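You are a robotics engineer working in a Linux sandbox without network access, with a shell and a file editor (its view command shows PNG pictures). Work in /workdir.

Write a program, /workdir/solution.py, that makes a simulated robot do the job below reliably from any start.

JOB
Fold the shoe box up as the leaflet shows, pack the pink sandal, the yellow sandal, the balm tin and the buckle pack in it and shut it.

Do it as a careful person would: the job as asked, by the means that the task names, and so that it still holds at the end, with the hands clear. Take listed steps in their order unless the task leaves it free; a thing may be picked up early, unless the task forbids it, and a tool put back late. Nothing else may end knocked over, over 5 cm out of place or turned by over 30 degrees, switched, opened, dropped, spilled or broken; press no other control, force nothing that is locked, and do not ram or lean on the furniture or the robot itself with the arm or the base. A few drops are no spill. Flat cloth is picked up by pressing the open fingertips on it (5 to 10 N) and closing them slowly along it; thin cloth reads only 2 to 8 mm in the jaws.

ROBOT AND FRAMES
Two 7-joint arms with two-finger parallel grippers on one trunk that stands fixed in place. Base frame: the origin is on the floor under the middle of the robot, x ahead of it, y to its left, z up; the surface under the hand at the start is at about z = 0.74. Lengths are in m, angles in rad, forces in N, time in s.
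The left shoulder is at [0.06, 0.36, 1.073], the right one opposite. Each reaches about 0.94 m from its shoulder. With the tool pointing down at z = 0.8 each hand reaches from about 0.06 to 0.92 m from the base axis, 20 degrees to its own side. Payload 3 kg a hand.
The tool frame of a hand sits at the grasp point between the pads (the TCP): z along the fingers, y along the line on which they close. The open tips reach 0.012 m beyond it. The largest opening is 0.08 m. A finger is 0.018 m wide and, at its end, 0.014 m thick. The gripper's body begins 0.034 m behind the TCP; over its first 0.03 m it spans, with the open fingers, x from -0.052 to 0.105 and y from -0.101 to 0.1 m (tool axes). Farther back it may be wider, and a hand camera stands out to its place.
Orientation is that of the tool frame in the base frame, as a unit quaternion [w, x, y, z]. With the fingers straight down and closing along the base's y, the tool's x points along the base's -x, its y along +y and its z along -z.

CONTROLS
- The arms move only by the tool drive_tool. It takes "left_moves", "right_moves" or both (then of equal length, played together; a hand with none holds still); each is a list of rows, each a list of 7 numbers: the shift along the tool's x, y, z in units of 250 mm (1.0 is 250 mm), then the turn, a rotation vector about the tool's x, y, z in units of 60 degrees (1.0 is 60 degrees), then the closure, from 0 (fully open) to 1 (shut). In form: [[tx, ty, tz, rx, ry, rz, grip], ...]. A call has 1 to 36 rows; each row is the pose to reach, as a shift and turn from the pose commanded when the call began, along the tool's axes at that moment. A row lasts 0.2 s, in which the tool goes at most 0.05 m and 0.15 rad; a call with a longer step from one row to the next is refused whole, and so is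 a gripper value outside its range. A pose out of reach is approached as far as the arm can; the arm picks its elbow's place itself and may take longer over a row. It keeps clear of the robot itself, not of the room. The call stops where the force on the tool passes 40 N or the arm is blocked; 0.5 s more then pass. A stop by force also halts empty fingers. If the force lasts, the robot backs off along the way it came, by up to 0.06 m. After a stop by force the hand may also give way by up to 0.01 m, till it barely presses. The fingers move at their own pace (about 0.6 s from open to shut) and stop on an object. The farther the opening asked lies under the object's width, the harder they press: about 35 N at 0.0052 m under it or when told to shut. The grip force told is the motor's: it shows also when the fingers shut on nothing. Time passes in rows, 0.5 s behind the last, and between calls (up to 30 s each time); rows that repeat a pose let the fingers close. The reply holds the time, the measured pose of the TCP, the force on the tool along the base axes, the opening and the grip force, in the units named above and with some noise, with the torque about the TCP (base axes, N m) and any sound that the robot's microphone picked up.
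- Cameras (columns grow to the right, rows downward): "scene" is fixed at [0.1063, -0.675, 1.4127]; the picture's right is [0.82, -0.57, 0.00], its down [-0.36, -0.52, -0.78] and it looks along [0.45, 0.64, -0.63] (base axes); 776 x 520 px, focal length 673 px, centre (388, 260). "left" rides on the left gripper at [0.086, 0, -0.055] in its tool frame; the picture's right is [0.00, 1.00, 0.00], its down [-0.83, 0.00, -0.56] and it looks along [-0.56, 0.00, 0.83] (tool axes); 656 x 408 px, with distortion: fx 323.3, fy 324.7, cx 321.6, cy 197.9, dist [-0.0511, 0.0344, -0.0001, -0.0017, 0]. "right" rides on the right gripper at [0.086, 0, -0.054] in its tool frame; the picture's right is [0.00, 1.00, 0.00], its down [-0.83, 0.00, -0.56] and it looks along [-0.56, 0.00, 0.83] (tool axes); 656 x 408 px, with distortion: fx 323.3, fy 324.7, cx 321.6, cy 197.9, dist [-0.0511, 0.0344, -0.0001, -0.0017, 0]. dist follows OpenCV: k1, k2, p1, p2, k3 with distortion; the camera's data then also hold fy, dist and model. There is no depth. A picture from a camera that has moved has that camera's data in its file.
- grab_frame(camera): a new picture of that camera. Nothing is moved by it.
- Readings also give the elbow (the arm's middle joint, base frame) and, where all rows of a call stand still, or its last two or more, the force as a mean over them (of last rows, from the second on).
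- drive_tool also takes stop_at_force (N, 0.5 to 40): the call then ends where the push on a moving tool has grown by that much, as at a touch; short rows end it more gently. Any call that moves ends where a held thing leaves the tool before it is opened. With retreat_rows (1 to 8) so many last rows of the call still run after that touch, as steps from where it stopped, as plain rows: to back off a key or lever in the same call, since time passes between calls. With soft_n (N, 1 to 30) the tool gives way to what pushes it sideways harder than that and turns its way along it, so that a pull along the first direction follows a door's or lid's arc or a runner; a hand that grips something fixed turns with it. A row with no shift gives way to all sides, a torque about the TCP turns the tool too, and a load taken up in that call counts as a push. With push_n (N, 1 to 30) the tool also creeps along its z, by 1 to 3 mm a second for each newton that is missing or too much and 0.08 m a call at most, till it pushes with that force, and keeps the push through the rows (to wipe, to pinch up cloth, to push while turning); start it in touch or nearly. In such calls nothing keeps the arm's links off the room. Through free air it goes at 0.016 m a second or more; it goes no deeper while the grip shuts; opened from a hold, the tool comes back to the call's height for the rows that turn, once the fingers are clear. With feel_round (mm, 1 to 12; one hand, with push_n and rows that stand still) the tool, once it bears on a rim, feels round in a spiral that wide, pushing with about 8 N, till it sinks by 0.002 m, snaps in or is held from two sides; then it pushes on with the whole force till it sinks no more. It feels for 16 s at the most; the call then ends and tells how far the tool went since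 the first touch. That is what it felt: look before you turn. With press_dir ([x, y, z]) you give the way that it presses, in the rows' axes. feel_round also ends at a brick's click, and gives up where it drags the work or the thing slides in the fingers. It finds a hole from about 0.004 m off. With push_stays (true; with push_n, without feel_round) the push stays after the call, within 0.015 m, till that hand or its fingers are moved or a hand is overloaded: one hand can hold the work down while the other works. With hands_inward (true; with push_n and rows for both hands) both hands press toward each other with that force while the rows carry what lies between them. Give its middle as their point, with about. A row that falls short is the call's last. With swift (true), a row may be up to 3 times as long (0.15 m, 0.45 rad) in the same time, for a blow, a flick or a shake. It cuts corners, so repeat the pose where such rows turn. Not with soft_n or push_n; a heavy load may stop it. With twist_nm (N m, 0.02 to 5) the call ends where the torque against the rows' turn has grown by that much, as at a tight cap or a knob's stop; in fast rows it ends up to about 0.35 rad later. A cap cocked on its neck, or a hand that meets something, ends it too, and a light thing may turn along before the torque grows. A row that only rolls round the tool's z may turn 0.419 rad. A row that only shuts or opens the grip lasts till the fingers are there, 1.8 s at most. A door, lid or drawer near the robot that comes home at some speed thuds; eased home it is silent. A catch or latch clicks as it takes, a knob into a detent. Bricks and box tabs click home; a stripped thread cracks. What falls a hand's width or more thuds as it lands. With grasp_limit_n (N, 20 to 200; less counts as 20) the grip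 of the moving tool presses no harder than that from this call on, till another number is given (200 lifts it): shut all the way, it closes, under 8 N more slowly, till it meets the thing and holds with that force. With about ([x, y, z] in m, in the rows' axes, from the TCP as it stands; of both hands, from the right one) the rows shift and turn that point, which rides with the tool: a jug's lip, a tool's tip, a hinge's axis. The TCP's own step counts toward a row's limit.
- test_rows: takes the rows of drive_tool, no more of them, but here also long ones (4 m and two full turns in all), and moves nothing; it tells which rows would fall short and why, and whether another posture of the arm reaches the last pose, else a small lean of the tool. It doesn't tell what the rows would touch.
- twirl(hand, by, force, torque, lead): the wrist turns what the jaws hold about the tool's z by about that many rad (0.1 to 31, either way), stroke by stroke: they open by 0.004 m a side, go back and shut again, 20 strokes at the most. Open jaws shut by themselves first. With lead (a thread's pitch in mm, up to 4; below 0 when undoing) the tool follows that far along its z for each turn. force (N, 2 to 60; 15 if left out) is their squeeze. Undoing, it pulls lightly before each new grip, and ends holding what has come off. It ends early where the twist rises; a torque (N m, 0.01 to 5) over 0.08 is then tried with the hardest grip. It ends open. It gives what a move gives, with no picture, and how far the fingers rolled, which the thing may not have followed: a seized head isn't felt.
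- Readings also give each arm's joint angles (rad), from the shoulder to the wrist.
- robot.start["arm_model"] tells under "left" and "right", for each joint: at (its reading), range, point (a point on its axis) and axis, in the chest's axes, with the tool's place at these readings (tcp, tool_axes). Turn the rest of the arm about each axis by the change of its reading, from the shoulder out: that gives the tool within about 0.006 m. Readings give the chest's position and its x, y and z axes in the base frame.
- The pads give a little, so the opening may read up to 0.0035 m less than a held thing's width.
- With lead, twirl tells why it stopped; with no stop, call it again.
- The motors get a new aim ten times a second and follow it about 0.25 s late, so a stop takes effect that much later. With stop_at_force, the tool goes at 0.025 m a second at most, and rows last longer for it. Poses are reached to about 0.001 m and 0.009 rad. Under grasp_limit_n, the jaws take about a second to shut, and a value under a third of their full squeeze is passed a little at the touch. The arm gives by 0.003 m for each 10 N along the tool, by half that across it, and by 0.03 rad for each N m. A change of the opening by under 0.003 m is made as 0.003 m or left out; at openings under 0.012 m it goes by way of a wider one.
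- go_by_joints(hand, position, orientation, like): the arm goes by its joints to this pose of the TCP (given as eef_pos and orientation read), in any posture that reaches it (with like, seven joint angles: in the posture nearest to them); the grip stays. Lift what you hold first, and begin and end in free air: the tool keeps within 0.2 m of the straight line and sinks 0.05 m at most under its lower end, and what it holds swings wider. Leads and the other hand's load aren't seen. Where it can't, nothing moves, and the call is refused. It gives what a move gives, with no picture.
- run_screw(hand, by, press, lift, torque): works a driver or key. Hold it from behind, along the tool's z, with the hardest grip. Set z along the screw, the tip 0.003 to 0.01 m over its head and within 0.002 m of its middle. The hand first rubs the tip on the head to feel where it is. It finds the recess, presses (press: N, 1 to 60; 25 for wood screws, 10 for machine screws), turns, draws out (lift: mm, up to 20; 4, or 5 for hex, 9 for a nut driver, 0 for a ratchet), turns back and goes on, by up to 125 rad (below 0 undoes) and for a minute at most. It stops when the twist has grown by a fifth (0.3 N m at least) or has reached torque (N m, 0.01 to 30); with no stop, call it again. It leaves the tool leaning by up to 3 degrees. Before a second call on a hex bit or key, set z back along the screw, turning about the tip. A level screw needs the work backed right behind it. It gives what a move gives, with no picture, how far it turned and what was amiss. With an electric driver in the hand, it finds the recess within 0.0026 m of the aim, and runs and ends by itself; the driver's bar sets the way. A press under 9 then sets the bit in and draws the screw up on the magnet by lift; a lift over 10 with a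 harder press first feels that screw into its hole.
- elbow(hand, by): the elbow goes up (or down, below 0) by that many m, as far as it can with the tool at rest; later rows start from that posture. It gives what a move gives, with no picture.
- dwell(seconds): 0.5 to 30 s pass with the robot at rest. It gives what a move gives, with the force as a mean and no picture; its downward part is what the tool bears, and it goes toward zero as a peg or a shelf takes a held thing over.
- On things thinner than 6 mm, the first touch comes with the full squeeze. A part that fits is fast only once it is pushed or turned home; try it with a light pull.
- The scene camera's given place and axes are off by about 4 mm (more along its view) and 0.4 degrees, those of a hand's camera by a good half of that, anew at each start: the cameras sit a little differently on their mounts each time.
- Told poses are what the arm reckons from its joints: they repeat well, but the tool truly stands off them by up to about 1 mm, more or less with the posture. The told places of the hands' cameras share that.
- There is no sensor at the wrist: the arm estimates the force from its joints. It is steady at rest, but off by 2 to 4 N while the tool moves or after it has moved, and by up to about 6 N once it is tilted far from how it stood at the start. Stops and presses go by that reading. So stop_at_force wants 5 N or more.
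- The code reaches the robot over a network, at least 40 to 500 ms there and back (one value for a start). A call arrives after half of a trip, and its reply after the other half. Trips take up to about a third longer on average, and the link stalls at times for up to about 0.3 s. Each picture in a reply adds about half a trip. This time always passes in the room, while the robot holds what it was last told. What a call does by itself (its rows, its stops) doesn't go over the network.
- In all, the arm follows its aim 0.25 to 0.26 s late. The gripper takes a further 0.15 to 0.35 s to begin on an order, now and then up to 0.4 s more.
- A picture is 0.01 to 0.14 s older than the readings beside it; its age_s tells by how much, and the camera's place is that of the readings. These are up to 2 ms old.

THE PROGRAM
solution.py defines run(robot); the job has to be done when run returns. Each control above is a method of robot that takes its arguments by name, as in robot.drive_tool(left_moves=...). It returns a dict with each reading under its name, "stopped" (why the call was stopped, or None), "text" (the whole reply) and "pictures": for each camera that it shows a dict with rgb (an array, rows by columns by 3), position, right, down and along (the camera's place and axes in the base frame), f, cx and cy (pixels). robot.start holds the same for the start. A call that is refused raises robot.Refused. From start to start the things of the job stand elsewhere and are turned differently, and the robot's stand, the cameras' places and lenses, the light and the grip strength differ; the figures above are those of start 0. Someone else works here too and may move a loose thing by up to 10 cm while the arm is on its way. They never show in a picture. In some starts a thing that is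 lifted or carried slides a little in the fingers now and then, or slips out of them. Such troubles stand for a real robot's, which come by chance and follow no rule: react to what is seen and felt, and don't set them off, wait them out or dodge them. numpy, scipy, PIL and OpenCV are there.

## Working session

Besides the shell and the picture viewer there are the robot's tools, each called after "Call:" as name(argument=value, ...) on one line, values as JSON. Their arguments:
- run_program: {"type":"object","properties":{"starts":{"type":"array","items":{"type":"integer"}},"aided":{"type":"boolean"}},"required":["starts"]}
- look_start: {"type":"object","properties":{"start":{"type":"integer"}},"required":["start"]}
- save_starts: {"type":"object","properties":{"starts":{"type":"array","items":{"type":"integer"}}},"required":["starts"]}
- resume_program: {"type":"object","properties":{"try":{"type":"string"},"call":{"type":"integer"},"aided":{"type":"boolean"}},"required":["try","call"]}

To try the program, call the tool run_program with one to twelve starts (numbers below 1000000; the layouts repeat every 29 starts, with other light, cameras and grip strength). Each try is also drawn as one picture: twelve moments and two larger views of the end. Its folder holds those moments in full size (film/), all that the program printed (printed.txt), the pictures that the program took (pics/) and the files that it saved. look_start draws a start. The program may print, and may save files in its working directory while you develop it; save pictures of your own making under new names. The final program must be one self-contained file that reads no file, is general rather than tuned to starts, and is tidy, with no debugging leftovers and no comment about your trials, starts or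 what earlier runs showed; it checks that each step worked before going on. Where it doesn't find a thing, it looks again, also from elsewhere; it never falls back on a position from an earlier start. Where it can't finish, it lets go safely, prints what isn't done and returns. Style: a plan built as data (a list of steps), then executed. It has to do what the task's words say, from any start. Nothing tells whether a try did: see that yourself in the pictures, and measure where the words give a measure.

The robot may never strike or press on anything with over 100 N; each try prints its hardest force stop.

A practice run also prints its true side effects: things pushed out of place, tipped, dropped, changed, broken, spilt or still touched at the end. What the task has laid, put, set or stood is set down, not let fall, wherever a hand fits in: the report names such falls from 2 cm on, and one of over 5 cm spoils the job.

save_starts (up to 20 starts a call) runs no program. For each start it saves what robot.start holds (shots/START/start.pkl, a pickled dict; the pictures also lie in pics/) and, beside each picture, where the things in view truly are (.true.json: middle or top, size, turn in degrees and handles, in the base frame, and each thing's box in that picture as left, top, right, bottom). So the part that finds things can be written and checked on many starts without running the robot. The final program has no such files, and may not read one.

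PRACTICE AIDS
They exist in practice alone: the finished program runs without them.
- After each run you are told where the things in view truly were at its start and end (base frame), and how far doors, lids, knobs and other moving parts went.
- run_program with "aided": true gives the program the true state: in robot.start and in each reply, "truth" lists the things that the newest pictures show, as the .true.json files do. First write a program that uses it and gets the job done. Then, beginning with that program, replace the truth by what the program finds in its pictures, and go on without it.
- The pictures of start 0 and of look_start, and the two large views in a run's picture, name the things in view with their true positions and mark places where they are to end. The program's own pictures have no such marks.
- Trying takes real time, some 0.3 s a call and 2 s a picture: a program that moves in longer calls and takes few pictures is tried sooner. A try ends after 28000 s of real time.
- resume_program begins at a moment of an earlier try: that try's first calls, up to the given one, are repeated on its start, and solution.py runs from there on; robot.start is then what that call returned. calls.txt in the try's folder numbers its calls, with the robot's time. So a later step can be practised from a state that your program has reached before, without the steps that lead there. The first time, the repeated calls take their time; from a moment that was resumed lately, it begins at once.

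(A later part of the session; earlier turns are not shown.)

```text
start 106: the program ran to its end; ended at 1244 s after 578 calls; force stops 0; side effects: none; picture: runs/098_start106/film.png
truly, at the start (base frame, m): shoe box middle [0.601, 0.018, 0.741], turned -156.0 degrees; pink sandal middle [0.548, 0.383, 0.76], turned -4.0 degrees; shoe box inside top [0.602, 0.016, 0.743], turned -156.0 degrees; yellow sandal middle [0.642, -0.408, 0.76], turned 122.0 degrees; balm tin middle [0.532, 0.25, 0.75], turned -144.0 degrees; buckle pack middle [0.516, -0.287, 0.751], turned -79.0 degrees; shoe box left front ear middle [0.677, 0.169, 0.741], turned to -0.0 degrees (shut 90.0, open 0.0); shoe box inner wall middle [0.536, 0.166, 0.741], turned to -0.0 degrees (shut 90.0, open 0.0); shoe box wall top middle [0.547, 0.141, 0.741], turned to -0.0 degrees (shut 90.0, open 0.0); shoe box front wall middle [0.558, 0.115, 0.741], turned to -0.0 degrees (shut 90.0, open 0.0); shoe box right back ear middle [0.524, -0.132, 0.741], turned to 0.0 degrees (shut 90.0, open 0.0); shoe box left side middle [0.721, 0.071, 0.741], turned to 0.0 degrees (shut 90.0, open 0.0); shoe box right lid wing middle [0.575, -0.223, 0.741], turned to 0.0 degrees (shut 90.0, open 0.0); shoe box right side middle [0.481, -0.035, 0.741], turned to 0.0 degrees (shut 90.0, open 0.0); shoe box back wall middle [0.644, -0.079, 0.741], turned to -0.0 degrees (shut 90.0, open 0.0); shoe box lid middle [0.684, -0.172, 0.741], turned to 0.0 degrees (shut 90.0, open 0.0)
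truly, at the end (base frame, m): shoe box wall top middle [0.677, 0.166, 0.791], turned to 87.9 degrees (shut 90.0, open 0.0); shoe box front wall middle [0.677, 0.17, 0.766], turned to 89.4 degrees (shut 90.0, open 0.0); shoe box inner wall middle [0.677, 0.162, 0.767], turned to 91.3 degrees (shut 90.0, open 0.0); shoe box lid flap middle [0.677, 0.158, 0.766], turned to 85.7 degrees (shut 90.0, open 0.0); shoe box lid middle [0.677, 0.081, 0.788], turned to 94.0 degrees (shut 90.0, open 0.0); shoe box left lid wing middle [0.776, 0.083, 0.77], turned to 97.8 degrees (shut 90.0, open 0.0); shoe box right lid wing middle [0.578, 0.084, 0.77], turned to 98.3 degrees (shut 90.0, open 0.0); shoe box left side middle [0.783, 0.087, 0.766], turned to 90.2 degrees (shut 90.0, open 0.0); shoe box right side middle [0.571, 0.088, 0.766], turned to 91.5 degrees (shut 90.0, open 0.0); shoe box back wall middle [0.677, 0.005, 0.766], turned to 87.6 degrees (shut 90.0, open 0.0); box leaflet middle [0.976, -0.125, 0.873], turned -106.0 degrees
truly, parts that move: shoe box left front ear turns from 90 (shut) to 0 (open) degrees: -0 at the start, -31.3 to 141.9 on the way, 89.6 at the end; shoe box inner wall turns from 90 (shut) to 0 (open) degrees: -0 at the start, -0 to 109 on the way, 91.3 at the end; shoe box wall top turns from 90 (shut) to 0 (open) degrees: -0 at the start, -0.1 to 97.9 on the way, 87.9 at the end; shoe box front wall turns from 90 (shut) to 0 (open) degrees: -0 at the start, -0 to 90.5 on the way, 89.4 at the end; shoe box right back ear turns from 90 (shut) to 0 (open) degrees: 0 at the start, -68.5 to 154.5 on the way, 89.5 at the end; shoe box left side turns from 90 (shut) to 0 (open) degrees: 0 at the start, 0 to 149 on the way, 90.2 at the end; shoe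 box right lid wing turns from 90 (shut) to 0 (open) degrees: 0 at the start, 0 to 165.7 on the way, 98.3 at the end; shoe box right side turns from 90 (shut) to 0 (open) degrees: 0 at the start, 0 to 159.2 on the way, 91.5 at the end
prise up the flap: the flap stays flat
The box is folded, packed and shut.

start 107: the program ran to its end; ended at 1318 s after 570 calls; force stops 0; side effects: none; picture: runs/098_start107/film.png
truly, at the start (base frame, m): shoe box middle [0.455, 0.005, 0.741], turned 148.0 degrees; pink sandal middle [0.447, 0.324, 0.76], turned -2.0 degrees; shoe box inside top [0.454, 0.004, 0.743], turned 148.0 degrees; yellow sandal middle [0.548, -0.317, 0.76], turned 159.0 degrees; balm tin middle [0.717, 0.249, 0.75], turned 19.0 degrees; buckle pack middle [0.57, -0.413, 0.751], turned 91.0 degrees; shoe box left lid wing middle [0.446, -0.237, 0.741], turned to 0.0 degrees (shut 90.0, open 0.0); shoe box left back ear middle [0.51, -0.154, 0.741], turned to 0.0 degrees (shut 90.0, open 0.0); shoe box inner wall middle [0.54, 0.142, 0.741], turned to -0.0 degrees (shut 90.0, open 0.0); shoe box wall top middle [0.525, 0.119, 0.741], turned to -0.0 degrees (shut 90.0, open 0.0); shoe box front wall middle [0.51, 0.095, 0.741], turned to -0.0 degrees (shut 90.0, open 0.0); shoe box right front ear middle [0.4, 0.165, 0.741], turned to -0.0 degrees (shut 90.0, open 0.0); shoe box left side middle [0.566, -0.064, 0.741], turned to 0.0 degrees (shut 90.0, open 0.0); shoe box lid middle [0.345, -0.171, 0.741], turned to -0.0 degrees (shut 90.0, open 0.0); shoe box back wall middle [0.399, -0.085, 0.741], turned to -0.0 degrees (shut 90.0, open 0.0); shoe box lid flap middle [0.294, -0.253, 0.741], turned to 0.0 degrees (shut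 90.0, open 0.0)
truly, at the end (base frame, m): shoe box middle [0.512, 0.079, 0.741], turned 178.0 degrees; shoe box wall top middle [0.515, 0.157, 0.791], turned to 81.5 degrees (shut 90.0, open 0.0); shoe box front wall middle [0.515, 0.161, 0.766], turned to 89.5 degrees (shut 90.0, open 0.0); shoe box inner wall middle [0.515, 0.154, 0.767], turned to 97.6 degrees (shut 90.0, open 0.0); shoe box lid flap middle [0.515, 0.149, 0.765], turned to 85.4 degrees (shut 90.0, open 0.0); shoe box lid middle [0.511, 0.072, 0.788], turned to 94.3 degrees (shut 90.0, open 0.0); shoe box left lid wing middle [0.611, 0.07, 0.769], turned to 98.8 degrees (shut 90.0, open 0.0); shoe box right lid wing middle [0.412, 0.079, 0.769], turned to 97.1 degrees (shut 90.0, open 0.0); shoe box left side middle [0.618, 0.074, 0.766], turned to 91.4 degrees (shut 90.0, open 0.0); shoe box right side middle [0.406, 0.083, 0.766], turned to 91.5 degrees (shut 90.0, open 0.0); shoe box back wall middle [0.508, -0.004, 0.766], turned to 87.6 degrees (shut 90.0, open 0.0); box leaflet middle [0.808, -0.042, 0.873], turned -98.0 degrees
truly, parts that move: shoe box left lid wing turns from 90 (shut) to 0 (open) degrees: 0 at the start, 0 to 166.1 on the way, 98.8 at the end; shoe box left back ear turns from 90 (shut) to 0 (open) degrees: 0 at the start, -51.9 to 150.6 on the way, 89.5 at the end; shoe box inner wall turns from 90 (shut) to 0 (open) degrees: -0 at the start, -0 to 109.5 on the way, 97.6 at the end; shoe box wall top turns from 90 (shut) to 0 (open) degrees: -0 at the start, -0.1 to 96.9 on the way, 81.5 at the end; shoe box front wall turns from 90 (shut) to 0 (open) degrees: -0 at the start, -0 to 90.5 on the way, 89.5 at the end; shoe box right front ear turns from 90 (shut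) to 0 (open) degrees: -0 at the start, -69.1 to 144.6 on the way, 89.6 at the end; shoe box left side turns from 90 (shut) to 0 (open) degrees: 0 at the start, 0 to 154.4 on the way, 91.4 at the end; shoe box lid turns from 90 (shut) to 0 (open) degrees: -0 at the start, -0.4 to 94.3 on the way, 94.3 at the end
make room for folding: the yellow sandal is not in the jaws
The box is folded, packed and shut.

start 108: the program ran to its end; ended at 1661 s after 690 calls; force stops 2, the hardest at 40 N; side effects: none; picture: runs/098_start108/film.png
truly, at the start (base frame, m): shoe box middle [0.343, 0.026, 0.741], turned -176.0 degrees; pink sandal middle [0.406, 0.333, 0.76], turned 70.0 degrees; shoe box inside top [0.343, 0.024, 0.743], turned -176.0 degrees; yellow sandal middle [0.489, -0.4, 0.76], turned 79.0 degrees; balm tin middle [0.612, 0.285, 0.75], turned -44.0 degrees; box leaflet middle [0.683, -0.011, 0.873], turned -101.0 degrees; shoe box left lid wing middle [0.478, -0.176, 0.741], turned to 0.0 degrees (shut 90.0, open 0.0); shoe box left front ear middle [0.467, 0.142, 0.741], turned to -0.0 degrees (shut 90.0, open 0.0); guide pin middle [0.517, -0.565, 0.782], turned -90.0 degrees; shoe box lid middle [0.357, -0.181, 0.741], turned to 0.0 degrees (shut 90.0, open 0.0); shoe box left side middle [0.474, 0.035, 0.741], turned to 0.0 degrees (shut 90.0, open 0.0); shoe box left back ear middle [0.481, -0.07, 0.741], turned to 0.0 degrees (shut 90.0, open 0.0); lock pin middle [0.435, -0.565, 0.774], turned -90.0 degrees; shoe box inner wall middle [0.332, 0.187, 0.741], turned to -0.0 degrees (shut 90.0, open 0.0); shoe box wall top middle [0.334, 0.16, 0.741], turned to -0.0 degrees (shut 90.0, open 0.0); shoe box front wall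 middle [0.336, 0.132, 0.741], turned to -0.0 degrees (shut 90.0, open 0.0)
truly, at the end (base frame, m): shoe box middle [0.376, 0.105, 0.741], turned 177.0 degrees; shoe box wall top middle [0.38, 0.183, 0.791], turned to 85.5 degrees (shut 90.0, open 0.0); shoe box front wall middle [0.38, 0.187, 0.766], turned to 89.4 degrees (shut 90.0, open 0.0); shoe box inner wall middle [0.38, 0.18, 0.767], turned to 93.7 degrees (shut 90.0, open 0.0); shoe box lid middle [0.375, 0.098, 0.788], turned to 94.4 degrees (shut 90.0, open 0.0); shoe box left lid wing middle [0.474, 0.095, 0.769], turned to 99.5 degrees (shut 90.0, open 0.0); shoe box right lid wing middle [0.277, 0.106, 0.769], turned to 100.5 degrees (shut 90.0, open 0.0); shoe box left side middle [0.481, 0.099, 0.766], turned to 91.4 degrees (shut 90.0, open 0.0); shoe box right side middle [0.27, 0.111, 0.766], turned to 91.5 degrees (shut 90.0, open 0.0); shoe box back wall middle [0.371, 0.022, 0.766], turned to 87.6 degrees (shut 90.0, open 0.0); box leaflet middle [0.683, -0.011, 0.873], turned -101.0 degrees
truly, parts that move: shoe box left lid wing turns from 90 (shut) to 0 (open) degrees: 0 at the start, 0 to 166.9 on the way, 99.5 at the end; shoe box left front ear turns from 90 (shut) to 0 (open) degrees: -0 at the start, -59.6 to 141.6 on the way, 89.6 at the end; shoe box lid turns from 90 (shut) to 0 (open) degrees: 0 at the start, -0.2 to 94.4 on the way, 94.4 at the end; shoe box left side turns from 90 (shut) to 0 (open) degrees: 0 at the start, 0 to 156.8 on the way, 91.4 at the end; shoe box left back ear turns from 90 (shut) to 0 (open) degrees: 0 at the start, -59.9 to 153.2 on the way, 89.5 at the end; shoe box inner wall turns from 90 (shut) to 0 (open) degrees: -0 at the start, -0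 to 110.1 on the way, 93.7 at the end; shoe box wall top turns from 90 (shut) to 0 (open) degrees: -0 at the start, -0.1 to 97.7 on the way, 85.5 at the end; shoe box front wall turns from 90 (shut) to 0 (open) degrees: -0 at the start, -0 to 90.5 on the way, 89.4 at the end
prise up the far side: the far side stays flat
The box is folded, packed and shut.

start 109: the program ran to its end; ended at 1324 s after 557 calls; force stops 1, the hardest at 40 N; side effects: none; picture: runs/098_start109/film.png
truly, at the start (base frame, m): shoe box middle [0.608, 0.069, 0.741], turned -154.0 degrees; pink sandal middle [0.626, 0.397, 0.76], turned -164.0 degrees; shoe box inside top [0.608, 0.068, 0.743], turned -154.0 degrees; yellow sandal middle [0.517, -0.359, 0.76], turned -37.0 degrees; balm tin middle [0.799, 0.295, 0.75], turned -2.0 degrees; buckle pack middle [0.766, -0.342, 0.751], turned -41.0 degrees; shoe box inner wall middle [0.537, 0.214, 0.741], turned to -0.0 degrees (shut 90.0, open 0.0); shoe box wall top middle [0.549, 0.19, 0.741], turned to -0.0 degrees (shut 90.0, open 0.0); shoe box front wall middle [0.561, 0.165, 0.741], turned to -0.0 degrees (shut 90.0, open 0.0); shoe box right front ear middle [0.443, 0.109, 0.741], turned to -0.0 degrees (shut 90.0, open 0.0); shoe box right lid wing middle [0.591, -0.173, 0.741], turned to 0.0 degrees (shut 90.0, open 0.0); shoe box right back ear middle [0.536, -0.083, 0.741], turned to 0.0 degrees (shut 90.0, open 0.0); shoe box left front ear middle [0.679, 0.223, 0.741], turned to -0.0 degrees (shut 90.0, open 0.0); shoe box right side middle [0.49, 0.012, 0.741], turned to 0.0 degrees (shut 90.0, open 0.0); shoe box left side middle [0.726, 0.127, 0.741], turned to 0.0 degrees (shut 90.0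, open 0.0); shoe box lid middle [0.698, -0.117, 0.741], turned to 0.0 degrees (shut 90.0, open 0.0)
truly, at the end (base frame, m): shoe box wall top middle [0.657, 0.162, 0.791], turned to 87.5 degrees (shut 90.0, open 0.0); shoe box front wall middle [0.657, 0.165, 0.766], turned to 89.4 degrees (shut 90.0, open 0.0); shoe box inner wall middle [0.657, 0.158, 0.767], turned to 91.6 degrees (shut 90.0, open 0.0); shoe box lid flap middle [0.657, 0.154, 0.767], turned to 86.1 degrees (shut 90.0, open 0.0); shoe box lid middle [0.66, 0.076, 0.789], turned to 93.6 degrees (shut 90.0, open 0.0); shoe box left lid wing middle [0.759, 0.082, 0.77], turned to 98.7 degrees (shut 90.0, open 0.0); shoe box right lid wing middle [0.56, 0.076, 0.77], turned to 96.0 degrees (shut 90.0, open 0.0); shoe box left side middle [0.766, 0.086, 0.766], turned to 89.9 degrees (shut 90.0, open 0.0); shoe box right side middle [0.554, 0.08, 0.766], turned to 91.5 degrees (shut 90.0, open 0.0); shoe box back wall middle [0.662, 0.001, 0.766], turned to 87.5 degrees (shut 90.0, open 0.0); box leaflet middle [0.989, -0.026, 0.873], turned -86.0 degrees
truly, parts that move: shoe box inner wall turns from 90 (shut) to 0 (open) degrees: -0 at the start, -0 to 108.7 on the way, 91.6 at the end; shoe box wall top turns from 90 (shut) to 0 (open) degrees: -0 at the start, -0.1 to 98.1 on the way, 87.5 at the end; shoe box front wall turns from 90 (shut) to 0 (open) degrees: -0 at the start, -0 to 90.5 on the way, 89.4 at the end; shoe box right front ear turns from 90 (shut) to 0 (open) degrees: -0 at the start, -68.2 to 143.1 on the way, 89.6 at the end; shoe box right lid wing turns from 90 (shut) to 0 (open) degrees: 0 at the start, 0 to 160.9 on the way, 96 at the end; shoe box right back ear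 turns from 90 (shut) to 0 (open) degrees: 0 at the start, -68.6 to 154.1 on the way, 89.5 at the end; shoe box left front ear turns from 90 (shut) to 0 (open) degrees: -0 at the start, -33.6 to 142.1 on the way, 89.6 at the end; shoe box right side turns from 90 (shut) to 0 (open) degrees: 0 at the start, 0 to 159.1 on the way, 91.5 at the end
The box is folded, packed and shut.

start 110: the program ran to its end; ended at 1341 s after 566 calls; force stops 0; side effects: none; picture: runs/098_start110/film.png
truly, at the start (base frame, m): shoe box middle [0.534, 0.152, 0.741], turned 145.0 degrees; pink sandal middle [0.732, 0.387, 0.76], turned 10.0 degrees; shoe box inside top [0.533, 0.151, 0.743], turned 145.0 degrees; yellow sandal middle [0.699, -0.351, 0.76], turned -111.0 degrees; buckle pack middle [0.457, -0.274, 0.751], turned -132.0 degrees; shoe box inner wall middle [0.627, 0.284, 0.741], turned to -0.0 degrees (shut 90.0, open 0.0); shoe box wall top middle [0.611, 0.261, 0.741], turned to -0.0 degrees (shut 90.0, open 0.0); shoe box front wall middle [0.595, 0.239, 0.741], turned to -0.0 degrees (shut 90.0, open 0.0); shoe box right front ear middle [0.489, 0.315, 0.741], turned to -0.0 degrees (shut 90.0, open 0.0); shoe box right side middle [0.427, 0.228, 0.741], turned to 0.0 degrees (shut 90.0, open 0.0); shoe box left back ear middle [0.579, -0.01, 0.741], turned to 0.0 degrees (shut 90.0, open 0.0); shoe box left front ear middle [0.703, 0.164, 0.741], turned to -0.0 degrees (shut 90.0, open 0.0); shoe box left lid wing middle [0.511, -0.09, 0.741], turned to 0.0 degrees (shut 90.0, open 0.0); shoe box left side middle [0.641, 0.076, 0.741], turned to 0.0 degrees (shut 90.0, open 0.0); box leaflet middle [0.894, 0.102, 0.873], turned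 -88.0 degrees; shoe box back wall middle [0.472, 0.065, 0.741], turned to -0.0 degrees (shut 90.0, open 0.0)
truly, at the end (base frame, m): shoe box wall top middle [0.594, 0.158, 0.791], turned to 87.3 degrees (shut 90.0, open 0.0); shoe box front wall middle [0.594, 0.162, 0.766], turned to 89.4 degrees (shut 90.0, open 0.0); shoe box inner wall middle [0.594, 0.155, 0.767], turned to 91.8 degrees (shut 90.0, open 0.0); shoe box lid flap middle [0.594, 0.15, 0.768], turned to 86.3 degrees (shut 90.0, open 0.0); shoe box lid middle [0.598, 0.073, 0.789], turned to 93.4 degrees (shut 90.0, open 0.0); shoe box left lid wing middle [0.697, 0.08, 0.771], turned to 99.6 degrees (shut 90.0, open 0.0); shoe box right lid wing middle [0.499, 0.071, 0.77], turned to 98.5 degrees (shut 90.0, open 0.0); shoe box right side middle [0.492, 0.075, 0.766], turned to 91.5 degrees (shut 90.0, open 0.0); shoe box left side middle [0.704, 0.085, 0.766], turned to 89.8 degrees (shut 90.0, open 0.0); shoe box back wall middle [0.602, -0.003, 0.766], turned to 87.5 degrees (shut 90.0, open 0.0); box leaflet middle [0.894, 0.102, 0.873], turned -88.0 degrees; lock pin middle [0.585, -0.515, 0.774], turned -90.0 degrees; guide pin middle [0.627, -0.515, 0.782], turned -90.0 degrees; guide pin middle [0.667, -0.515, 0.782], turned -90.0 degrees
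truly, parts that move: shoe box inner wall turns from 90 (shut) to 0 (open) degrees: -0 at the start, -0 to 110.4 on the way, 91.8 at the end; shoe box wall top turns from 90 (shut) to 0 (open) degrees: -0 at the start, -0.1 to 97.9 on the way, 87.3 at the end; shoe box front wall turns from 90 (shut) to 0 (open) degrees: -0 at the start, -0 to 90.5 on the way, 89.4 at the end; shoe box right front ear turns from 90 (shut) to 0 (open) degrees: -0 at the start, -68.1 to 144.3 on the way, 89.6 at the end; shoe box right side turns from 90 (shut) to 0 (open) degrees: 0 at the start, 0 to 159.1 on the way, 91.5 at the end; shoe box left back ear turns from 90 (shut) to 0 (open) degrees: 0 at the start, -34.3 to 150.6 on the way, 89.4 at the end; shoe box left front ear turns from 90 (shut) to 0 (open) degrees: -0 at the start, -33.8 to 142.7 on the way, 89.6 at the end; shoe box left lid wing turns from 90 (shut) to 0 (open) degrees: 0 at the start, 0 to 167.2 on the way, 99.6 at the end
pack the buckle pack: the buckle pack is not in the jaws
The box is folded, packed and shut.

start 111: the program ran to its end; ended at 1409 s after 555 calls; force stops 1, the hardest at 40 N; side effects: none; picture: runs/098_start111/film.png
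truly, at the start (base frame, m): shoe box middle [0.469, 0.176, 0.741], turned 175.0 degrees; pink sandal middle [0.389, 0.435, 0.76], turned 29.0 degrees; shoe box inside top [0.469, 0.174, 0.743], turned 175.0 degrees; yellow sandal middle [0.379, -0.353, 0.76], turned -130.0 degrees; balm tin middle [0.712, 0.419, 0.75], turned 132.0 degrees; buckle pack middle [0.533, -0.259, 0.751], turned -9.0 degrees; box leaflet middle [0.758, -0.015, 0.873], turned -87.0 degrees; shoe box inner wall middle [0.483, 0.337, 0.741], turned to -0.0 degrees (shut 90.0, open 0.0); shoe box wall top middle [0.481, 0.31, 0.741], turned to -0.0 degrees (shut 90.0, open 0.0); shoe box left front ear middle [0.609, 0.272, 0.741], turned to -0.0 degrees (shut 90.0, open 0.0); shoe box front wall middle [0.478, 0.282, 0.741], turned to -0.0 degrees (shut 90.0, open 0.0); shoe box left lid wing middle [0.571, -0.044, 0.741], turned to 0.0 degrees (shut 90.0, open 0.0); shoe box left side middle [0.6, 0.165, 0.741], turned to 0.0 degrees (shut 90.0, open 0.0); shoe box lid flap middle [0.443, -0.127, 0.741], turned to 0.0 degrees (shut 90.0, open 0.0); shoe box left back ear middle [0.59, 0.059, 0.741], turned to 0.0 degrees (shut 90.0, open 0.0); shoe box right front ear middle [0.348, 0.295, 0.741], turned to -0.0 degrees (shut 90.0, open 0.0)
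truly, at the end (base frame, m): shoe box wall top middle [0.441, 0.16, 0.791], turned to 86.3 degrees (shut 90.0, open 0.0); shoe box front wall middle [0.441, 0.163, 0.766], turned to 89.4 degrees (shut 90.0, open 0.0); shoe box inner wall middle [0.441, 0.156, 0.767], turned to 92.8 degrees (shut 90.0, open 0.0); shoe box lid flap middle [0.442, 0.152, 0.764], turned to 84.9 degrees (shut 90.0, open 0.0); shoe box lid middle [0.448, 0.075, 0.787], turned to 94.8 degrees (shut 90.0, open 0.0); shoe box left lid wing middle [0.547, 0.086, 0.768], turned to 98.3 degrees (shut 90.0, open 0.0); shoe box right lid wing middle [0.349, 0.069, 0.768], turned to 97.0 degrees (shut 90.0, open 0.0); shoe box left side middle [0.553, 0.091, 0.766], turned to 91.5 degrees (shut 90.0, open 0.0); shoe box right side middle [0.342, 0.073, 0.766], turned to 91.5 degrees (shut 90.0, open 0.0); shoe box back wall middle [0.455, -0.001, 0.766], turned to 87.6 degrees (shut 90.0, open 0.0); box leaflet middle [0.758, -0.015, 0.873], turned -87.0 degrees; lock pin middle [0.485, -0.515, 0.774], turned -90.0 degrees; lock pin middle [0.439, -0.515, 0.774], turned -90.0 degrees; guide pin middle [0.527, -0.515, 0.782], turned -90.0 degrees; guide pin middle [0.567, -0.515, 0.782], turned -90.0 degrees
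truly, parts that move: shoe box inner wall turns from 90 (shut) to 0 (open) degrees: -0 at the start, -0 to 110 on the way, 92.8 at the end; shoe box wall top turns from 90 (shut) to 0 (open) degrees: -0 at the start, -0.1 to 97.7 on the way, 86.3 at the end; shoe box left front ear turns from 90 (shut) to 0 (open) degrees: -0 at the start, -65.1 to 145.6 on the way, 89.6 at the end; shoe box front wall turns from 90 (shut) to 0 (open) degrees: -0 at the start, -0 to 90.5 on the way, 89.4 at the end; shoe box left lid wing turns from 90 (shut) to 0 (open) degrees: 0 at the start, 0 to 165.3 on the way, 98.3 at the end; shoe box left side turns from 90 (shut) to 0 (open) degrees: 0 at the start, 0 to 158.4 on the way, 91.5 at the end; shoe box lid flap turns from 90 (shut) to 0 (open) degrees: 0 at the start, 0 to 105.3 on the way, 84.9 at the end; shoe box left back ear turns from 90 (shut) to 0 (open) degrees: 0 at the start, -65.4 to 153 on the way, 89.5 at the end
pack the pink sandal: the pink sandal is not in the jaws
The box is folded, packed and shut.
```

View /workdir/runs/098_start104/film.png

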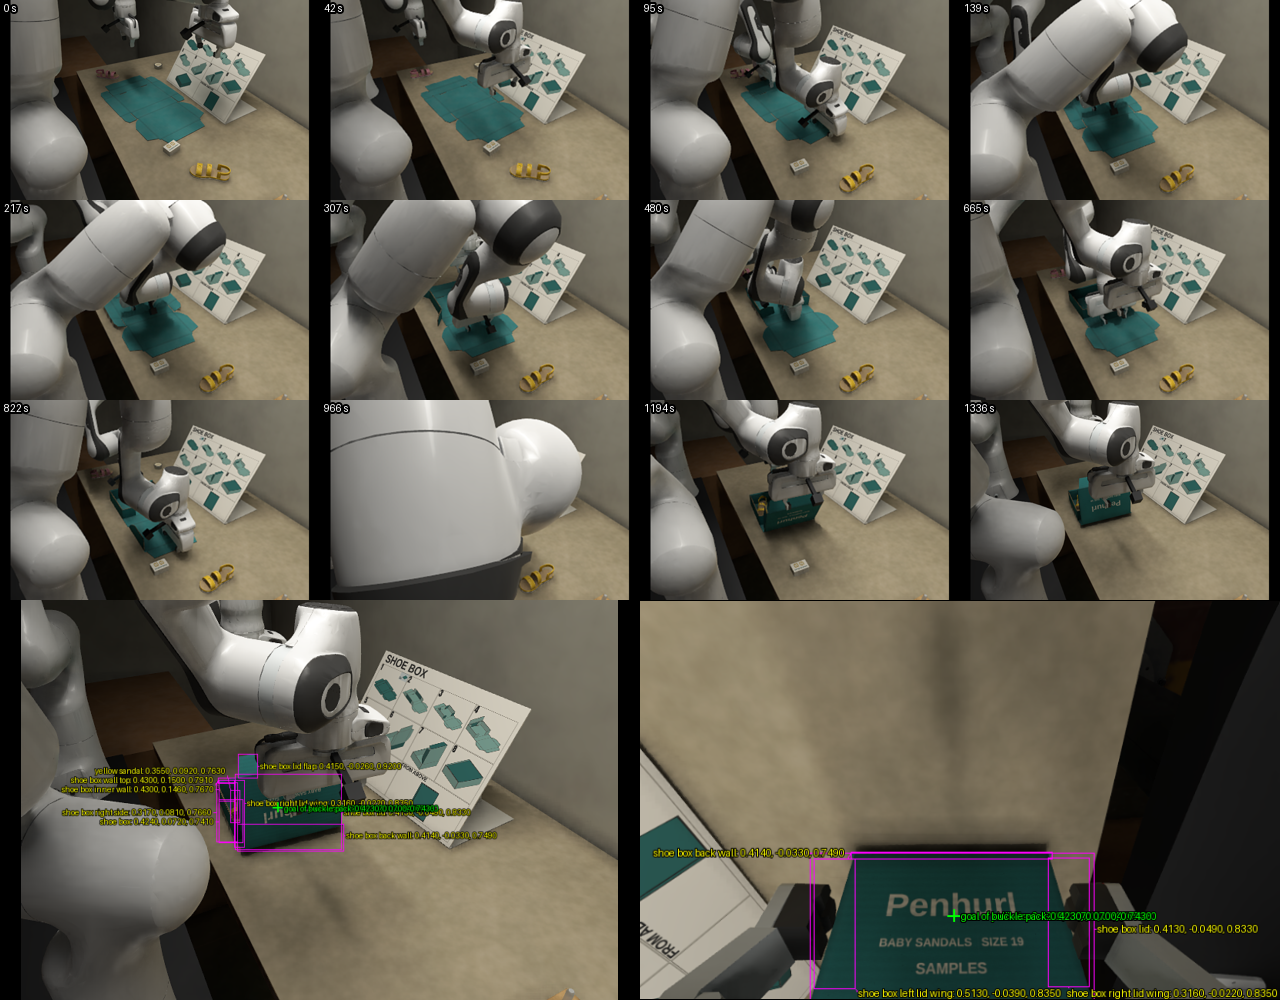

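```bash
cd /workdir && cp solution.py tmp/final_098.py && cat src/h_lid.py src/i_pack.py; ls runs/098_start104 runs/098_start104/pics | tail -30
```

```text
# ---------------------------------------------------------------------------------------------------- the lid

LID = 153.0
WALL = 49.2
RAISED = {'back wall': 44, 'lid': 10}
SHUT = {'back wall': 89, 'lid': 92, 'flap': 87}
SPRUNG = {'back wall': 52, 'lid': 50, 'flap': 48}


def lid_point(wall, lid, distance=LID, outside=0):
    """A point of the lid, by its distance from the lid's crease, with the back wall and the lid at these angles."""
    slope = wall + lid
    return vec(0, -81.5 - WALL * cos(wall) - distance * cos(slope) - outside * sin(slope),
               HALF_CARD + WALL * sin(wall) + distance * sin(slope) - outside * cos(slope))


def raise_lid(job):
    """Lifts the lid by its flap, then pushes it on from behind, which creases the back wall and the lid."""
    take_hold(job, BY_FRONT_WALL)

    def on_flap(wall, lid, gap, distance=32):
        lean = np.interp(wall + lid, [0, 36, 66], [-6, -4, 18])
        return Pose(lid_point(wall, lid) + distance * vec(0, sin(lean), cos(lean)), rx(-lean) @ DOWN, gap)

    def behind(slope):
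        lid = np.interp(slope, [10, 105, 120], [0, 15, 30])
        lean = np.interp(slope, [20, 60], [42, 32])
        if slope < 90 - lean:
            at = lid_point(slope - lid, lid, LID + HALF_CARD, HALF_CARD) - 15 * vec(0, -sin(lean), cos(lean))
        else:
            at = lid_point(slope - lid, lid, LID - 15, HALF_CARD)
        return Pose.with_point(vec(-HALF_FINGER, 0, TIP), at, rx(lean) @ ACROSS['right'], 70)

    job.expect(RAISED, {'back wall': 0, 'lid': 0})
    if job.angle('back wall') < 15:
        job.travel(right=on_flap(0, 0, 70, 80))
        job.go('right', [on_flap(0, 0, gap) for gap in (70, 0, 0)])
        check(job.arms.measured('right').gap > 1, 'the flap is not in the jaws')
        job.go('right', [on_flap(wall, wall / 10, 0) for wall in range(4, 61, 4)])
        job.arms.wait(3)
        job.go('right', [on_flap(wall, 1, 0) for wall in (50, 40, 30)] + [on_flap(30, 1, 50)] * 2 + [on_flap(30, 1, 50, 90)])
        job.box.angles['back wall'] = 25
    job.travel(right=behind(20).shifted(y=-50, z=90))
    job.go('right', [behind(20).shifted(y=-20)] + [behind(slope) for slope in range(20, 116, 5)])
    job.arms.wait(8)
    job.go('right', [behind(slope) for slope in range(105, 34, -10)] + [behind(35).shifted(y=-50, z=30)])
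    job.box.angles |= RAISED
    job.let_go(BY_FRONT_WALL)
    job.look_from_lookout('left')
    check(job.angle('back wall') > 25, 'the back wall stays flat')


LID_GAP = 60.0
TUCKED = 12.0   # with less than this angle yet to go, the flap's edge is well behind the front wall
SEATED = 0.7    # with less than this, the lid lies flush with the walls


def behind_lid(slope):
    """The right hand's front finger pushing the outside of the lid, which stands at this slope."""
    wall = np.interp(slope, [50, 110], [42, 85])
    distance = np.interp(slope, [55, 90, 105], [149, 124, 109])
    return Pose.with_point(vec(0, LID_GAP / 2 + FINGER, TIP), lid_point(wall, slope - wall, distance, HALF_CARD), rx(50) @ DOWN, LID_GAP)


def astride_lid(rest, sink=0):
    """The right hand's rear finger behind the back wall, its front finger on the lid, which has this angle yet to go."""
    lean = rest + np.degrees(np.arcsin((8.7 * cos(rest) - 2 * sin(rest) + HALF_CARD - sink) / LID_GAP))
    return Pose.with_point(vec(0, -LID_GAP / 2, TIP), vec(0, -83.5, 42), rx(lean) @ DOWN, LID_GAP)


def felt_rest(job):
    """The angle that the lid has yet to go, as the finger on it tells."""
    hand = job.arms.measured('right')
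    _, v, z = seen_from(job.box.pose, hand.place + hand.turn @ vec(0, hand.gap / 2, TIP)) - lid_point(90, 0, 0)
    return np.degrees(np.arctan2(z - HALF_CARD, v))


def in_front(v, z, lean):
    """The left hand, leaning back from the box, with the edge of its fingertips at (v, z)."""
    return Pose.with_point(vec(-HALF_FINGER, 0, TIP), vec(0, v, z), rx(-lean) @ ACROSS['left'], LID_GAP)


def on_flap(rest, bend):
    """The left fingertips on the middle of the flap, bent by so much, of a lid that has this angle yet to go."""
    slant, distance = bend - rest, min(29, 1.4 * rest)
    return in_front(-81.5 + LID * cos(rest) + distance * cos(slant) + HALF_CARD * sin(slant),
                    WALL + HALF_CARD + LID * sin(rest) - distance * sin(slant) + HALF_CARD * cos(slant), min(35, 6 + rest))


def shut_lid(job):
    """The right hand folds the lid over while the left backs the box, then tucks the flap in behind the front wall."""
    for hand in HANDS:
        job.arms.raise_elbow(hand)
    job.travel(**{hand: job.lookout(hand) for hand in HANDS})
    job.look(['left'])
    check(job.angle('back wall') > 25, 'the back wall lies flat')
    job.expect(SHUT, SPRUNG, RAISED | {'flap': 48})
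    slope = job.angle('back wall') + job.angle('lid')
    if slope < 85:
        push = [behind_lid(slope) for slope in np.linspace(min(50, slope - 5), 105, 12)]
    else:
        push = [astride_lid(45).shifted(y=-y) for y in range(100, 30, -10)]
    job.travel(left=in_front(100, 80, 25), right=push[0].shifted(y=-60, z=30))
    job.go('left', [in_front(95, 35, 25), in_front(84, 35, 25)])
    job.go('right', [push[0].shifted(y=-15)] + push)
    PEEK(job, 'left', 'pushed')
    job.go('right', [astride_lid(45).shifted(y=-y) for y in (28, 0)], step=8)
    PEEK(job, 'left', 'astride')
    job.go('left', [in_front(140, 35, 25), in_front(140, 140, 35)])
    job.go('right', [astride_lid(rest) for rest in (40, 36, 32, 28)])
    for bends in ((0, 30, 60), (75, 90), (100, 110)):
        PEEK(job, 'left', f'rest {felt_rest(job):.1f}')
        job.go('left', [on_flap(felt_rest(job), bend) for bend in bends], step=8)
    for aim in range(23, 2, -5):
        PEEK(job, 'left', f'rest {felt_rest(job):.1f}')
        rests = np.maximum(felt_rest(job) - vec(2, 4.5), TUCKED - 2)
        job.go_both([on_flap(rest, 122 - rest / 2) for rest in rests], [astride_lid(aim + 2.5), astride_lid(aim)], step=6)
        if felt_rest(job) < TUCKED:
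            break
    PEEK(job, 'left', f'rest {felt_rest(job):.1f}')
    job.go('left', [in_front(80, 68, 18), in_front(140, 100, 18)], step=10)
    PEEK(job, 'left', f'rest {felt_rest(job):.1f}')
    job.go('right', [astride_lid(rest) for rest in np.linspace(aim, 0, 5)[1:]] + [astride_lid(0, sink=3)] * 2)
    for _ in range(5):
        job.arms.wait(3)
        PEEK(job, 'left', f'rest {felt_rest(job):.1f}')
        if felt_rest(job) < SEATED:
            break
        job.go('right', [astride_lid(7)] * 2 + [astride_lid(0, sink=6)] * 2)
    seated = felt_rest(job) < SEATED
    job.go('right', [astride_lid(0).shifted(y=-5, z=5), astride_lid(0).shifted(y=-40, z=20), astride_lid(0).shifted(y=-90, z=60)])
    job.box.angles |= SPRUNG
    job.travel(**{hand: job.lookout(hand) for hand in HANDS})
    job.look(HANDS)
    check(seated, 'the lid rests on something')
    check(job.angle('back wall') + job.angle('lid') > 173, 'the lid has sprung open')


# ---------------------------------------------------------------------------------------------------- moving the things

GRIP_HEIGHT = 20.0
FINGERS = [rectangle(-11, 11, 17, 60), rectangle(-11, 11, -60, -17)]
HAND_OUTLINE = vec((32, 100), (-32, 100), (32, -100), (-32, -100), (52, 0), (-105, 22), (-105, -22), (32, 50), (32, -50))
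BOX_INSIDE = rectangle(-104, 104, -79, 72)


def hand_for(pose):
    return 'left' if pose[1] > 0 else 'right'


def in_box(job, pose):
    return overlap(placed(pose, rectangle(-1, 1, -1, 1)), [placed(job.box.pose, BOX_INSIDE)])


def grip_pose(x, y, yaw, gap):
    return Pose(vec(x, y, GRIP_HEIGHT), rz(yaw) @ DOWN, gap)


def headroom(job):
    """A chart of how far the hand's body would be from the leaflet and from a raised lid."""
    lid = ROOM.paint([polygon for polygon in job.box.polygons() if polygon[:, 2].max() > 58])
    return np.minimum(job.table.room, ROOM.distance(lid) - ROOM.distance(~lid))


def room_for_hand(job, room, name, hand, x, y, yaw):
    """The least room that the hand has round it when it grips at (x, y) with this yaw; below zero if it can't."""
    if abs(wrap(yaw - WRIST_MIDDLE[hand])) > 125:
        return -100
    others = [SHAPES[other].footprint(pose) for other, pose in job.things.items() if other != name]
    walls = [placed(job.box.pose, PANELS['floor'].outline)] if job.locked else []
    crowded = any(overlap(placed((x, y, yaw), finger), others + walls) for finger in FINGERS)
    return ROOM.read(room, placed((x, y, yaw), HAND_OUTLINE)).min().clip(max=30) - 35 * crowded


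def by_its_ends(name, twist):
    return name == 'buckle pack' and twist % 180 > 0


def locate(job, name):
    """Looks at a thing from close above; if it is not where it was, looks all over the table."""
    for search in (False, True, True):
        if search and job.find_things(job.survey_views(), [name]):
            continue
        pose = job.things[name]
        hand = hand_for(pose)
        job.arms.raise_elbow(hand)
        over = pose[:2] - SHOULDER[hand]
        over = SHOULDER[hand] + over * min(1, (REACH - 60) / np.linalg.norm(over))
        job.arms.travel({hand: Pose(vec(min(over[0], job.table.leaflet_x - 20), over[1], 200), DOWN)}, job.safe_height())
        pose = spot(name, [job.view(hand)], Chart.around(pose, 190, 2))
        if pose is not None:
            job.things[name] = pose
            return hand
    raise Trouble(f'the {name} is not found')


def pick(job, name, hand):
    """Takes hold of a thing that has just been located; returns its yaw less the hand's."""
    shape, arms, room = SHAPES[name], job.arms, headroom(job)
    for _ in range(4):
        x, y, yaw = job.things[name]
        spacing = {'balm tin': 15, 'buckle pack': 90}.get(name, 180)
        twist = max(range(0, 360, spacing), key=lambda twist: room_for_hand(job, room, name, hand, x, y, yaw - twist)
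                    - 0.05 * abs(wrap(yaw - twist - WRIST_MIDDLE[hand] / 2)) - 20 * by_its_ends(name, twist))
        arms.travel({hand: grip_pose(x, y, yaw - twist, WIDE).at_height(120)})
        pose = spot(name, [job.view(hand)], Chart.around((x, y), 190, 2), leniency=0.1)
        check(pose is not None, f'the {name} is no longer under the hand')
        job.things[name] = pose = vec(*pose[:2], yaw + wrap(pose[2] - yaw, 360 if spacing == 180 else 180) * (spacing > 15))
        if np.hypot(*(pose[:2] - (x, y))) < 12 and abs(pose[2] - yaw) < 15:
            break
    width = shape.size[twist % 180 == 0]
    grip = grip_pose(*placed(pose, (0, -2 if spacing == 180 else 0)), pose[2] - twist, min(WIDE, width + 20))
    arms.drive({hand: [grip.shifted(z=50), grip.shifted(z=shape.size[2] - 4)]}, step=20)
    arms.attempt({hand: [grip]}, step=4, stop_at_force=8)
    check(arms.aim[hand].place[2] < GRIP_HEIGHT + 3, f'a finger has met something beside the {name}')
    check(width - 20 < arms.jaws(hand, 0, grasp_limit_n=GENTLE_GRIP) < width + 4, f'the {name} is not in the jaws')
    job.carried = hand, arms.aim[hand]
    return twist


def set_down(job, name, hand, goal, height):
    """Carries the thing level, at this height, to over the goal, lowers it till it stands and lets go."""
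    arms = job.arms

    def carry(path, **options):
        failure = arms.attempt({hand: path}, **options)
        if 'left the tool' in (failure or '') or arms.measured(hand).gap < 12:
            job.carried = None
            raise Trouble(f'the {name} has slipped out of the jaws')
        return failure

    failure = carry(level_way(hand, arms.aim[hand], goal, height), step=25)
    check(not failure, failure)
    carry([arms.aim[hand].at_height(goal.place[2] - 1.5)], step=4, stop_at_force=7)
    check(arms.aim[hand].place[2] < goal.place[2] + 12, f'the {name} has met something on its way down')
    job.carried = None
    arms.jaws(hand, max(arms.measured(hand).gap, SHAPES[name].size[1]) + 5.5)
    arms.drive({hand: [arms.aim[hand].at_height(110)]}, grasp_limit_n=FULL_GRIP)
    arms.settle([hand])


def swept_zone(job):
    """The parts of the table that the box and the hands pass over in sliding and folding."""
    outline = cv2.convexHull(np.float32(np.vstack([panel.outline for panel in PANELS.values()]) * 1.04))[:, 0]
    way = slide_path(job.box.pose, job.work_pose)
    return work_zone(job.work_pose) + [placed(pose, polygon) for pose in way for polygon in (outline, rectangle(-40, 40, -395, 255))]


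def parking_place(job, name, hand, twist):
    """The nearest pose of a thing that is out of the way and leaves room for the hand, now and when it comes back."""
    shape, pose, room = SHAPES[name], job.things[name], headroom(job)
    others = [SHAPES[other].footprint(other_pose) for other, other_pose in job.things.items() if other != name]
    free = np.minimum(job.table.inland - 22, ROOM.distance(ROOM.paint(swept_zone(job) + others)) - 12)
    rim = np.vstack([np.linspace(a, b, 5) for a, b in zip(shape.footprint(ORIGIN), np.roll(shape.footprint(ORIGIN), 1, 0))])
    places = [(x, y) for x in range(260, 800, 12) for y in np.sign(SHOULDER[hand][1]) * np.arange(100, 480, 12)
              if 260 < np.hypot(*((x, y) - SHOULDER[hand])) < REACH - 40]
    candidates = [vec(*place, yaw + twist) for place in places for yaw in (pose[2] - twist, 0, 1.5 * WRIST_MIDDLE[hand])]

    def can_grip(goal, twist):
        return room_for_hand(job, room, name, hand, *goal[:2], goal[2] - twist) > 10

    for goal in sorted(candidates, key=lambda goal: np.hypot(*(goal - pose)[:2]) + 0.3 * abs(wrap(goal[2] - pose[2]))):
        if ROOM.read(free, placed(goal, rim)).min() > 0 and can_grip(goal, twist):
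            if not by_its_ends(name, twist) or can_grip(goal, 0) or can_grip(goal, 180):
                return goal
    raise Trouble(f'there is no free place for the {name}')


def set_aside(job, name, hand, twist):
    goal = parking_place(job, name, hand, twist)
    set_down(job, name, hand, grip_pose(*goal[:2], goal[2] - twist, 0), job.carry_height())
    job.things[name] = goal


def clear_the_way(job):
    """Sets aside each thing that lies where the blank or the hands have to go."""
    for name in SHAPES:
        if name in job.things and overlap(SHAPES[name].footprint(job.things[name]), swept_zone(job)):
            hand = locate(job, name)
            set_aside(job, name, hand, pick(job, name, hand))
            locate(job, name)


def take_for_packing(job, name):
    """Picks a thing up by its narrow side; if the hand only gets at its ends, moves it to a better place first."""
    for _ in range(3):
        hand = locate(job, name)
        check(not in_box(job, job.things[name]), f'the {name} is over the box, but not seen lying in it')
        twist = pick(job, name, hand)
        if not by_its_ends(name, twist):
            return hand
        set_aside(job, name, hand, twist)
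    raise Trouble(f'the {name} cannot be taken by its narrow side')


def lies_in_box(job, name):
    """Looks into the box for a thing."""
    job.travel(right=job.lookout('right'))
    job.travel(left=Pose(vec(-25, 0, job.safe_height()), DOWN))
    pose = spot(name, [job.view('left')], Chart.around(job.box.pose, 190, 2), leniency=0.2)
    return pose is not None and in_box(job, pose)


def put_in_box(job, name, u, v):
    """Puts a thing in the box at (u, v), the jaws closing along u."""
    job.look_from_lookout('left')
    hand = take_for_packing(job, name)
    if hand == 'right':
        job.travel(left=job.lookout('left').shifted(y=110))
    goal = Pose(vec(u, v, GRIP_HEIGHT + 2 * HALF_CARD), ACROSS[hand], 0).within(job.box.pose)
    set_down(job, name, hand, goal, job.carry_height() if hand == 'right' else 105)


def pack(job, name, u, v):
    """Packs a thing, unless an earlier attempt has left it in the box."""
    if name not in job.handled or not lies_in_box(job, name):
        job.handled.add(name)
        put_in_box(job, name, u, v)
        check(lies_in_box(job, name), f'the {name} is not seen in the box')
    PEEK(job, 'left', 'over ' + name, ())
    del job.things[name]


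def part_sandals(job):
    """Opens the jaws between the sandals to make room for the small things; in two goes, as the box may slide along."""
    between = Pose(vec(0, -5, TIP + 6), ACROSS['left'], 0)
    for width in (40, 52):
        job.look_from_lookout('left')
        job.travel(left=between.at_height(100))
        job.go('left', [between.shifted(z=20), between], step=20)
        for _ in range(3):
            gaps = np.arange(job.arms.measured('left').gap + 4, width, 4)
            if not job.attempt('left', [between.opened(gap) for gap in (*gaps, *[width] * 4)]):
                break
        check(job.arms.measured('left').gap > width - 3, 'the sandals do not give way')
        job.go('left', [between.opened(25)] * 3 + [between.opened(25).at_height(110)])
        PEEK(job, 'left', 'parted', ())
611_right.json
611_right.png
613_right.json
613_right.png
628_left.json
628_left.png
630_left.json
630_left.png
632_right.json
632_right.png
634_right.json
634_right.png
644_right.json
644_right.png
646_right.json
646_right.png
658_left.json
658_left.png
661_left.json
661_left.png
687_left.json
687_left.png
692_left.json
692_left.png
696_left.json
696_left.png
699_left.json
699_left.png
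702_left.json
702_left.png
```

```bash
cd /workdir && head -3 runs/098_start104/calls.txt | cut -c1-300; tail -135 runs/098_start104/calls.txt | cut -c1-200; ls runs/098_start104/film; cat tmp/multi.py; cat tools_montage.py | head -30
```

```text
1 1.2 s drive_tool
2 3.7 s drive_tool
3 3.9 s grab_frame
508 1062.3 s drive_tool
509 1063.6 s drive_tool
510 1065.6 s drive_tool
511 1065.8 s grab_frame
512 1070.0 s drive_tool
513 1070.1 s grab_frame
514 1072.1 s drive_tool
515 1072.2 s grab_frame
516 1074.2 s drive_tool
517 1076.0 s drive_tool
518 1077.7 s drive_tool
519 1082.7 s drive_tool
520 1085.3 s drive_tool
521 1086.9 s drive_tool
522 1088.1 s drive_tool
523 1089.4 s drive_tool
524 1090.7 s drive_tool
525 1094.3 s drive_tool
526 1094.5 s grab_frame
527 1098.1 s drive_tool
528 1098.3 s grab_frame
529 1102.1 s drive_tool
530 1102.3 s grab_frame
531 1104.2 s drive_tool
532 1104.4 s grab_frame
533 1106.5 s drive_tool
534 1108.1 s drive_tool
535 1110.0 s drive_tool
536 1111.7 s drive_tool
537 1119.4 s drive_tool
538 1120.5 s drive_tool
539 1128.5 s drive_tool
540 1130.6 s drive_tool
541 1131.6 s drive_tool
542 1133.3 s drive_tool
543 1134.5 s drive_tool
544 1136.6 s drive_tool
545 1140.8 s go_by_joints
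546 1144.1 s drive_tool
547 1145.4 s drive_tool
548 1148.7 s drive_tool
549 1148.8 s grab_frame
550 1152.3 s drive_tool
551 1152.4 s grab_frame
552 1156.3 s drive_tool
553 1156.5 s grab_frame
554 1158.5 s drive_tool
555 1158.6 s grab_frame
556 1160.6 s drive_tool
557 1162.2 s drive_tool
558 1163.9 s drive_tool
559 1165.5 s drive_tool
560 1172.5 s drive_tool
561 1173.7 s drive_tool
562 1180.6 s drive_tool
563 1182.6 s drive_tool
564 1183.9 s drive_tool
565 1185.6 s drive_tool
566 1189.1 s drive_tool
567 1190.4 s drive_tool
568 1193.6 s drive_tool
569 1193.8 s grab_frame
570 1197.3 s drive_tool
571 1197.4 s grab_frame
572 1201.3 s drive_tool
573 1201.5 s grab_frame
574 1205.0 s drive_tool
575 1205.2 s grab_frame
576 1207.1 s drive_tool
577 1208.8 s drive_tool
578 1210.7 s drive_tool
579 1215.3 s drive_tool
580 1218.1 s drive_tool
581 1219.4 s drive_tool
582 1220.7 s drive_tool
583 1221.9 s drive_tool
584 1225.2 s drive_tool
585 1225.3 s grab_frame
586 1227.2 s drive_tool
587 1227.4 s grab_frame
588 1229.5 s drive_tool
589 1231.2 s drive_tool
590 1233.0 s drive_tool
591 1234.6 s drive_tool
592 1243.8 s drive_tool
593 1246.4 s drive_tool
594 1247.7 s drive_tool
595 1248.9 s drive_tool
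596 1250.3 s drive_tool
597 1252.8 s drive_tool
598 1256.1 s drive_tool
599 1256.2 s grab_frame
600 1259.8 s drive_tool
601 1260.0 s grab_frame
602 1265.1 s drive_tool
603 1266.3 s drive_tool
604 1269.9 s drive_tool
605 1272.9 s drive_tool
606 1274.6 s drive_tool
607 1276.0 s drive_tool
608 1279.1 s drive_tool
609 1280.4 s drive_tool
610 1281.5 s drive_tool
611 1282.5 s drive_tool
612 1283.6 s drive_tool
613 1286.3 s drive_tool
614 1287.7 s drive_tool
615 1289.3 s drive_tool
616 1291.7 s drive_tool
617 1293.6 s drive_tool
618 1297.2 s dwell
619 1299.1 s drive_tool
620 1300.2 s drive_tool
621 1301.4 s drive_tool
622 1305.6 s drive_tool
623 1306.8 s drive_tool
624 1310.5 s drive_tool
625 1313.5 s go_by_joints
626 1317.2 s drive_tool
627 1317.3 s grab_frame
628 1320.9 s drive_tool
629 1321.8 s drive_tool
630 1323.0 s drive_tool
631 1324.3 s drive_tool
632 1324.5 s grab_frame
633 1326.4 s drive_tool
634 1327.7 s drive_tool
635 1327.8 s grab_frame
636 1329.7 s drive_tool
637 1331.0 s drive_tool
638 1331.1 s grab_frame
639 1333.0 s drive_tool
640 1334.3 s drive_tool
641 1334.5 s grab_frame
642 1336.4 s drive_tool
00_0s.png
01_42s.png
02_95s.png
03_139s.png
04_217s.png
05_307s.png
06_480s.png
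07_665s.png
08_822s.png
09_966s.png
10_1194s.png
11_1336s.png
#!/usr/bin/env python3
# multi.py cols RUN:idx,idx ... -> tmp/a.png
import sys, glob, pickle, cv2, numpy as np
cols = int(sys.argv[1]); ims = []
for a in sys.argv[2:]:
    run, idx = a.split(':'); S = pickle.load(open(sorted(glob.glob(f'/workdir/runs/{run}*'), key=len)[0] + '/shots.pkl', 'rb'))
    for i in map(int, idx.split(',')):
        im = cv2.imdecode(S[i]['pic']['rgb'], 1)[:, :, ::-1].copy(); im = (255 * (im / 255) ** 0.75).astype(np.uint8)
        cv2.putText(im, f"{run[4:]} {i} {S[i]['cam']} @{S[i]['n']}", (5, 20), 0, 0.6, (0, 0, 255), 2); ims.append(im)
while len(ims) % cols: ims.append(np.zeros_like(ims[0]))
cv2.imwrite('/workdir/tmp/a.png', np.vstack([np.hstack(ims[i:i + cols]) for i in range(0, len(ims), cols)]))
import pickle, numpy as np, cv2, sys
def load(s): return pickle.load(open(f'shots/{s}/start.pkl','rb'))
ims=[]
for s in range(12):
    im=load(s)['pictures']['scene']['rgb'][:,:,::-1].copy()
    cv2.putText(im,str(s),(10,40),0,1.3,(0,255,255),2)
    ims.append(cv2.resize(im,(582,390),interpolation=cv2.INTER_AREA))
cv2.imwrite('tmp/m.png',np.vstack([np.hstack(ims[i:i+3]) for i in range(0,12,3)]))
```

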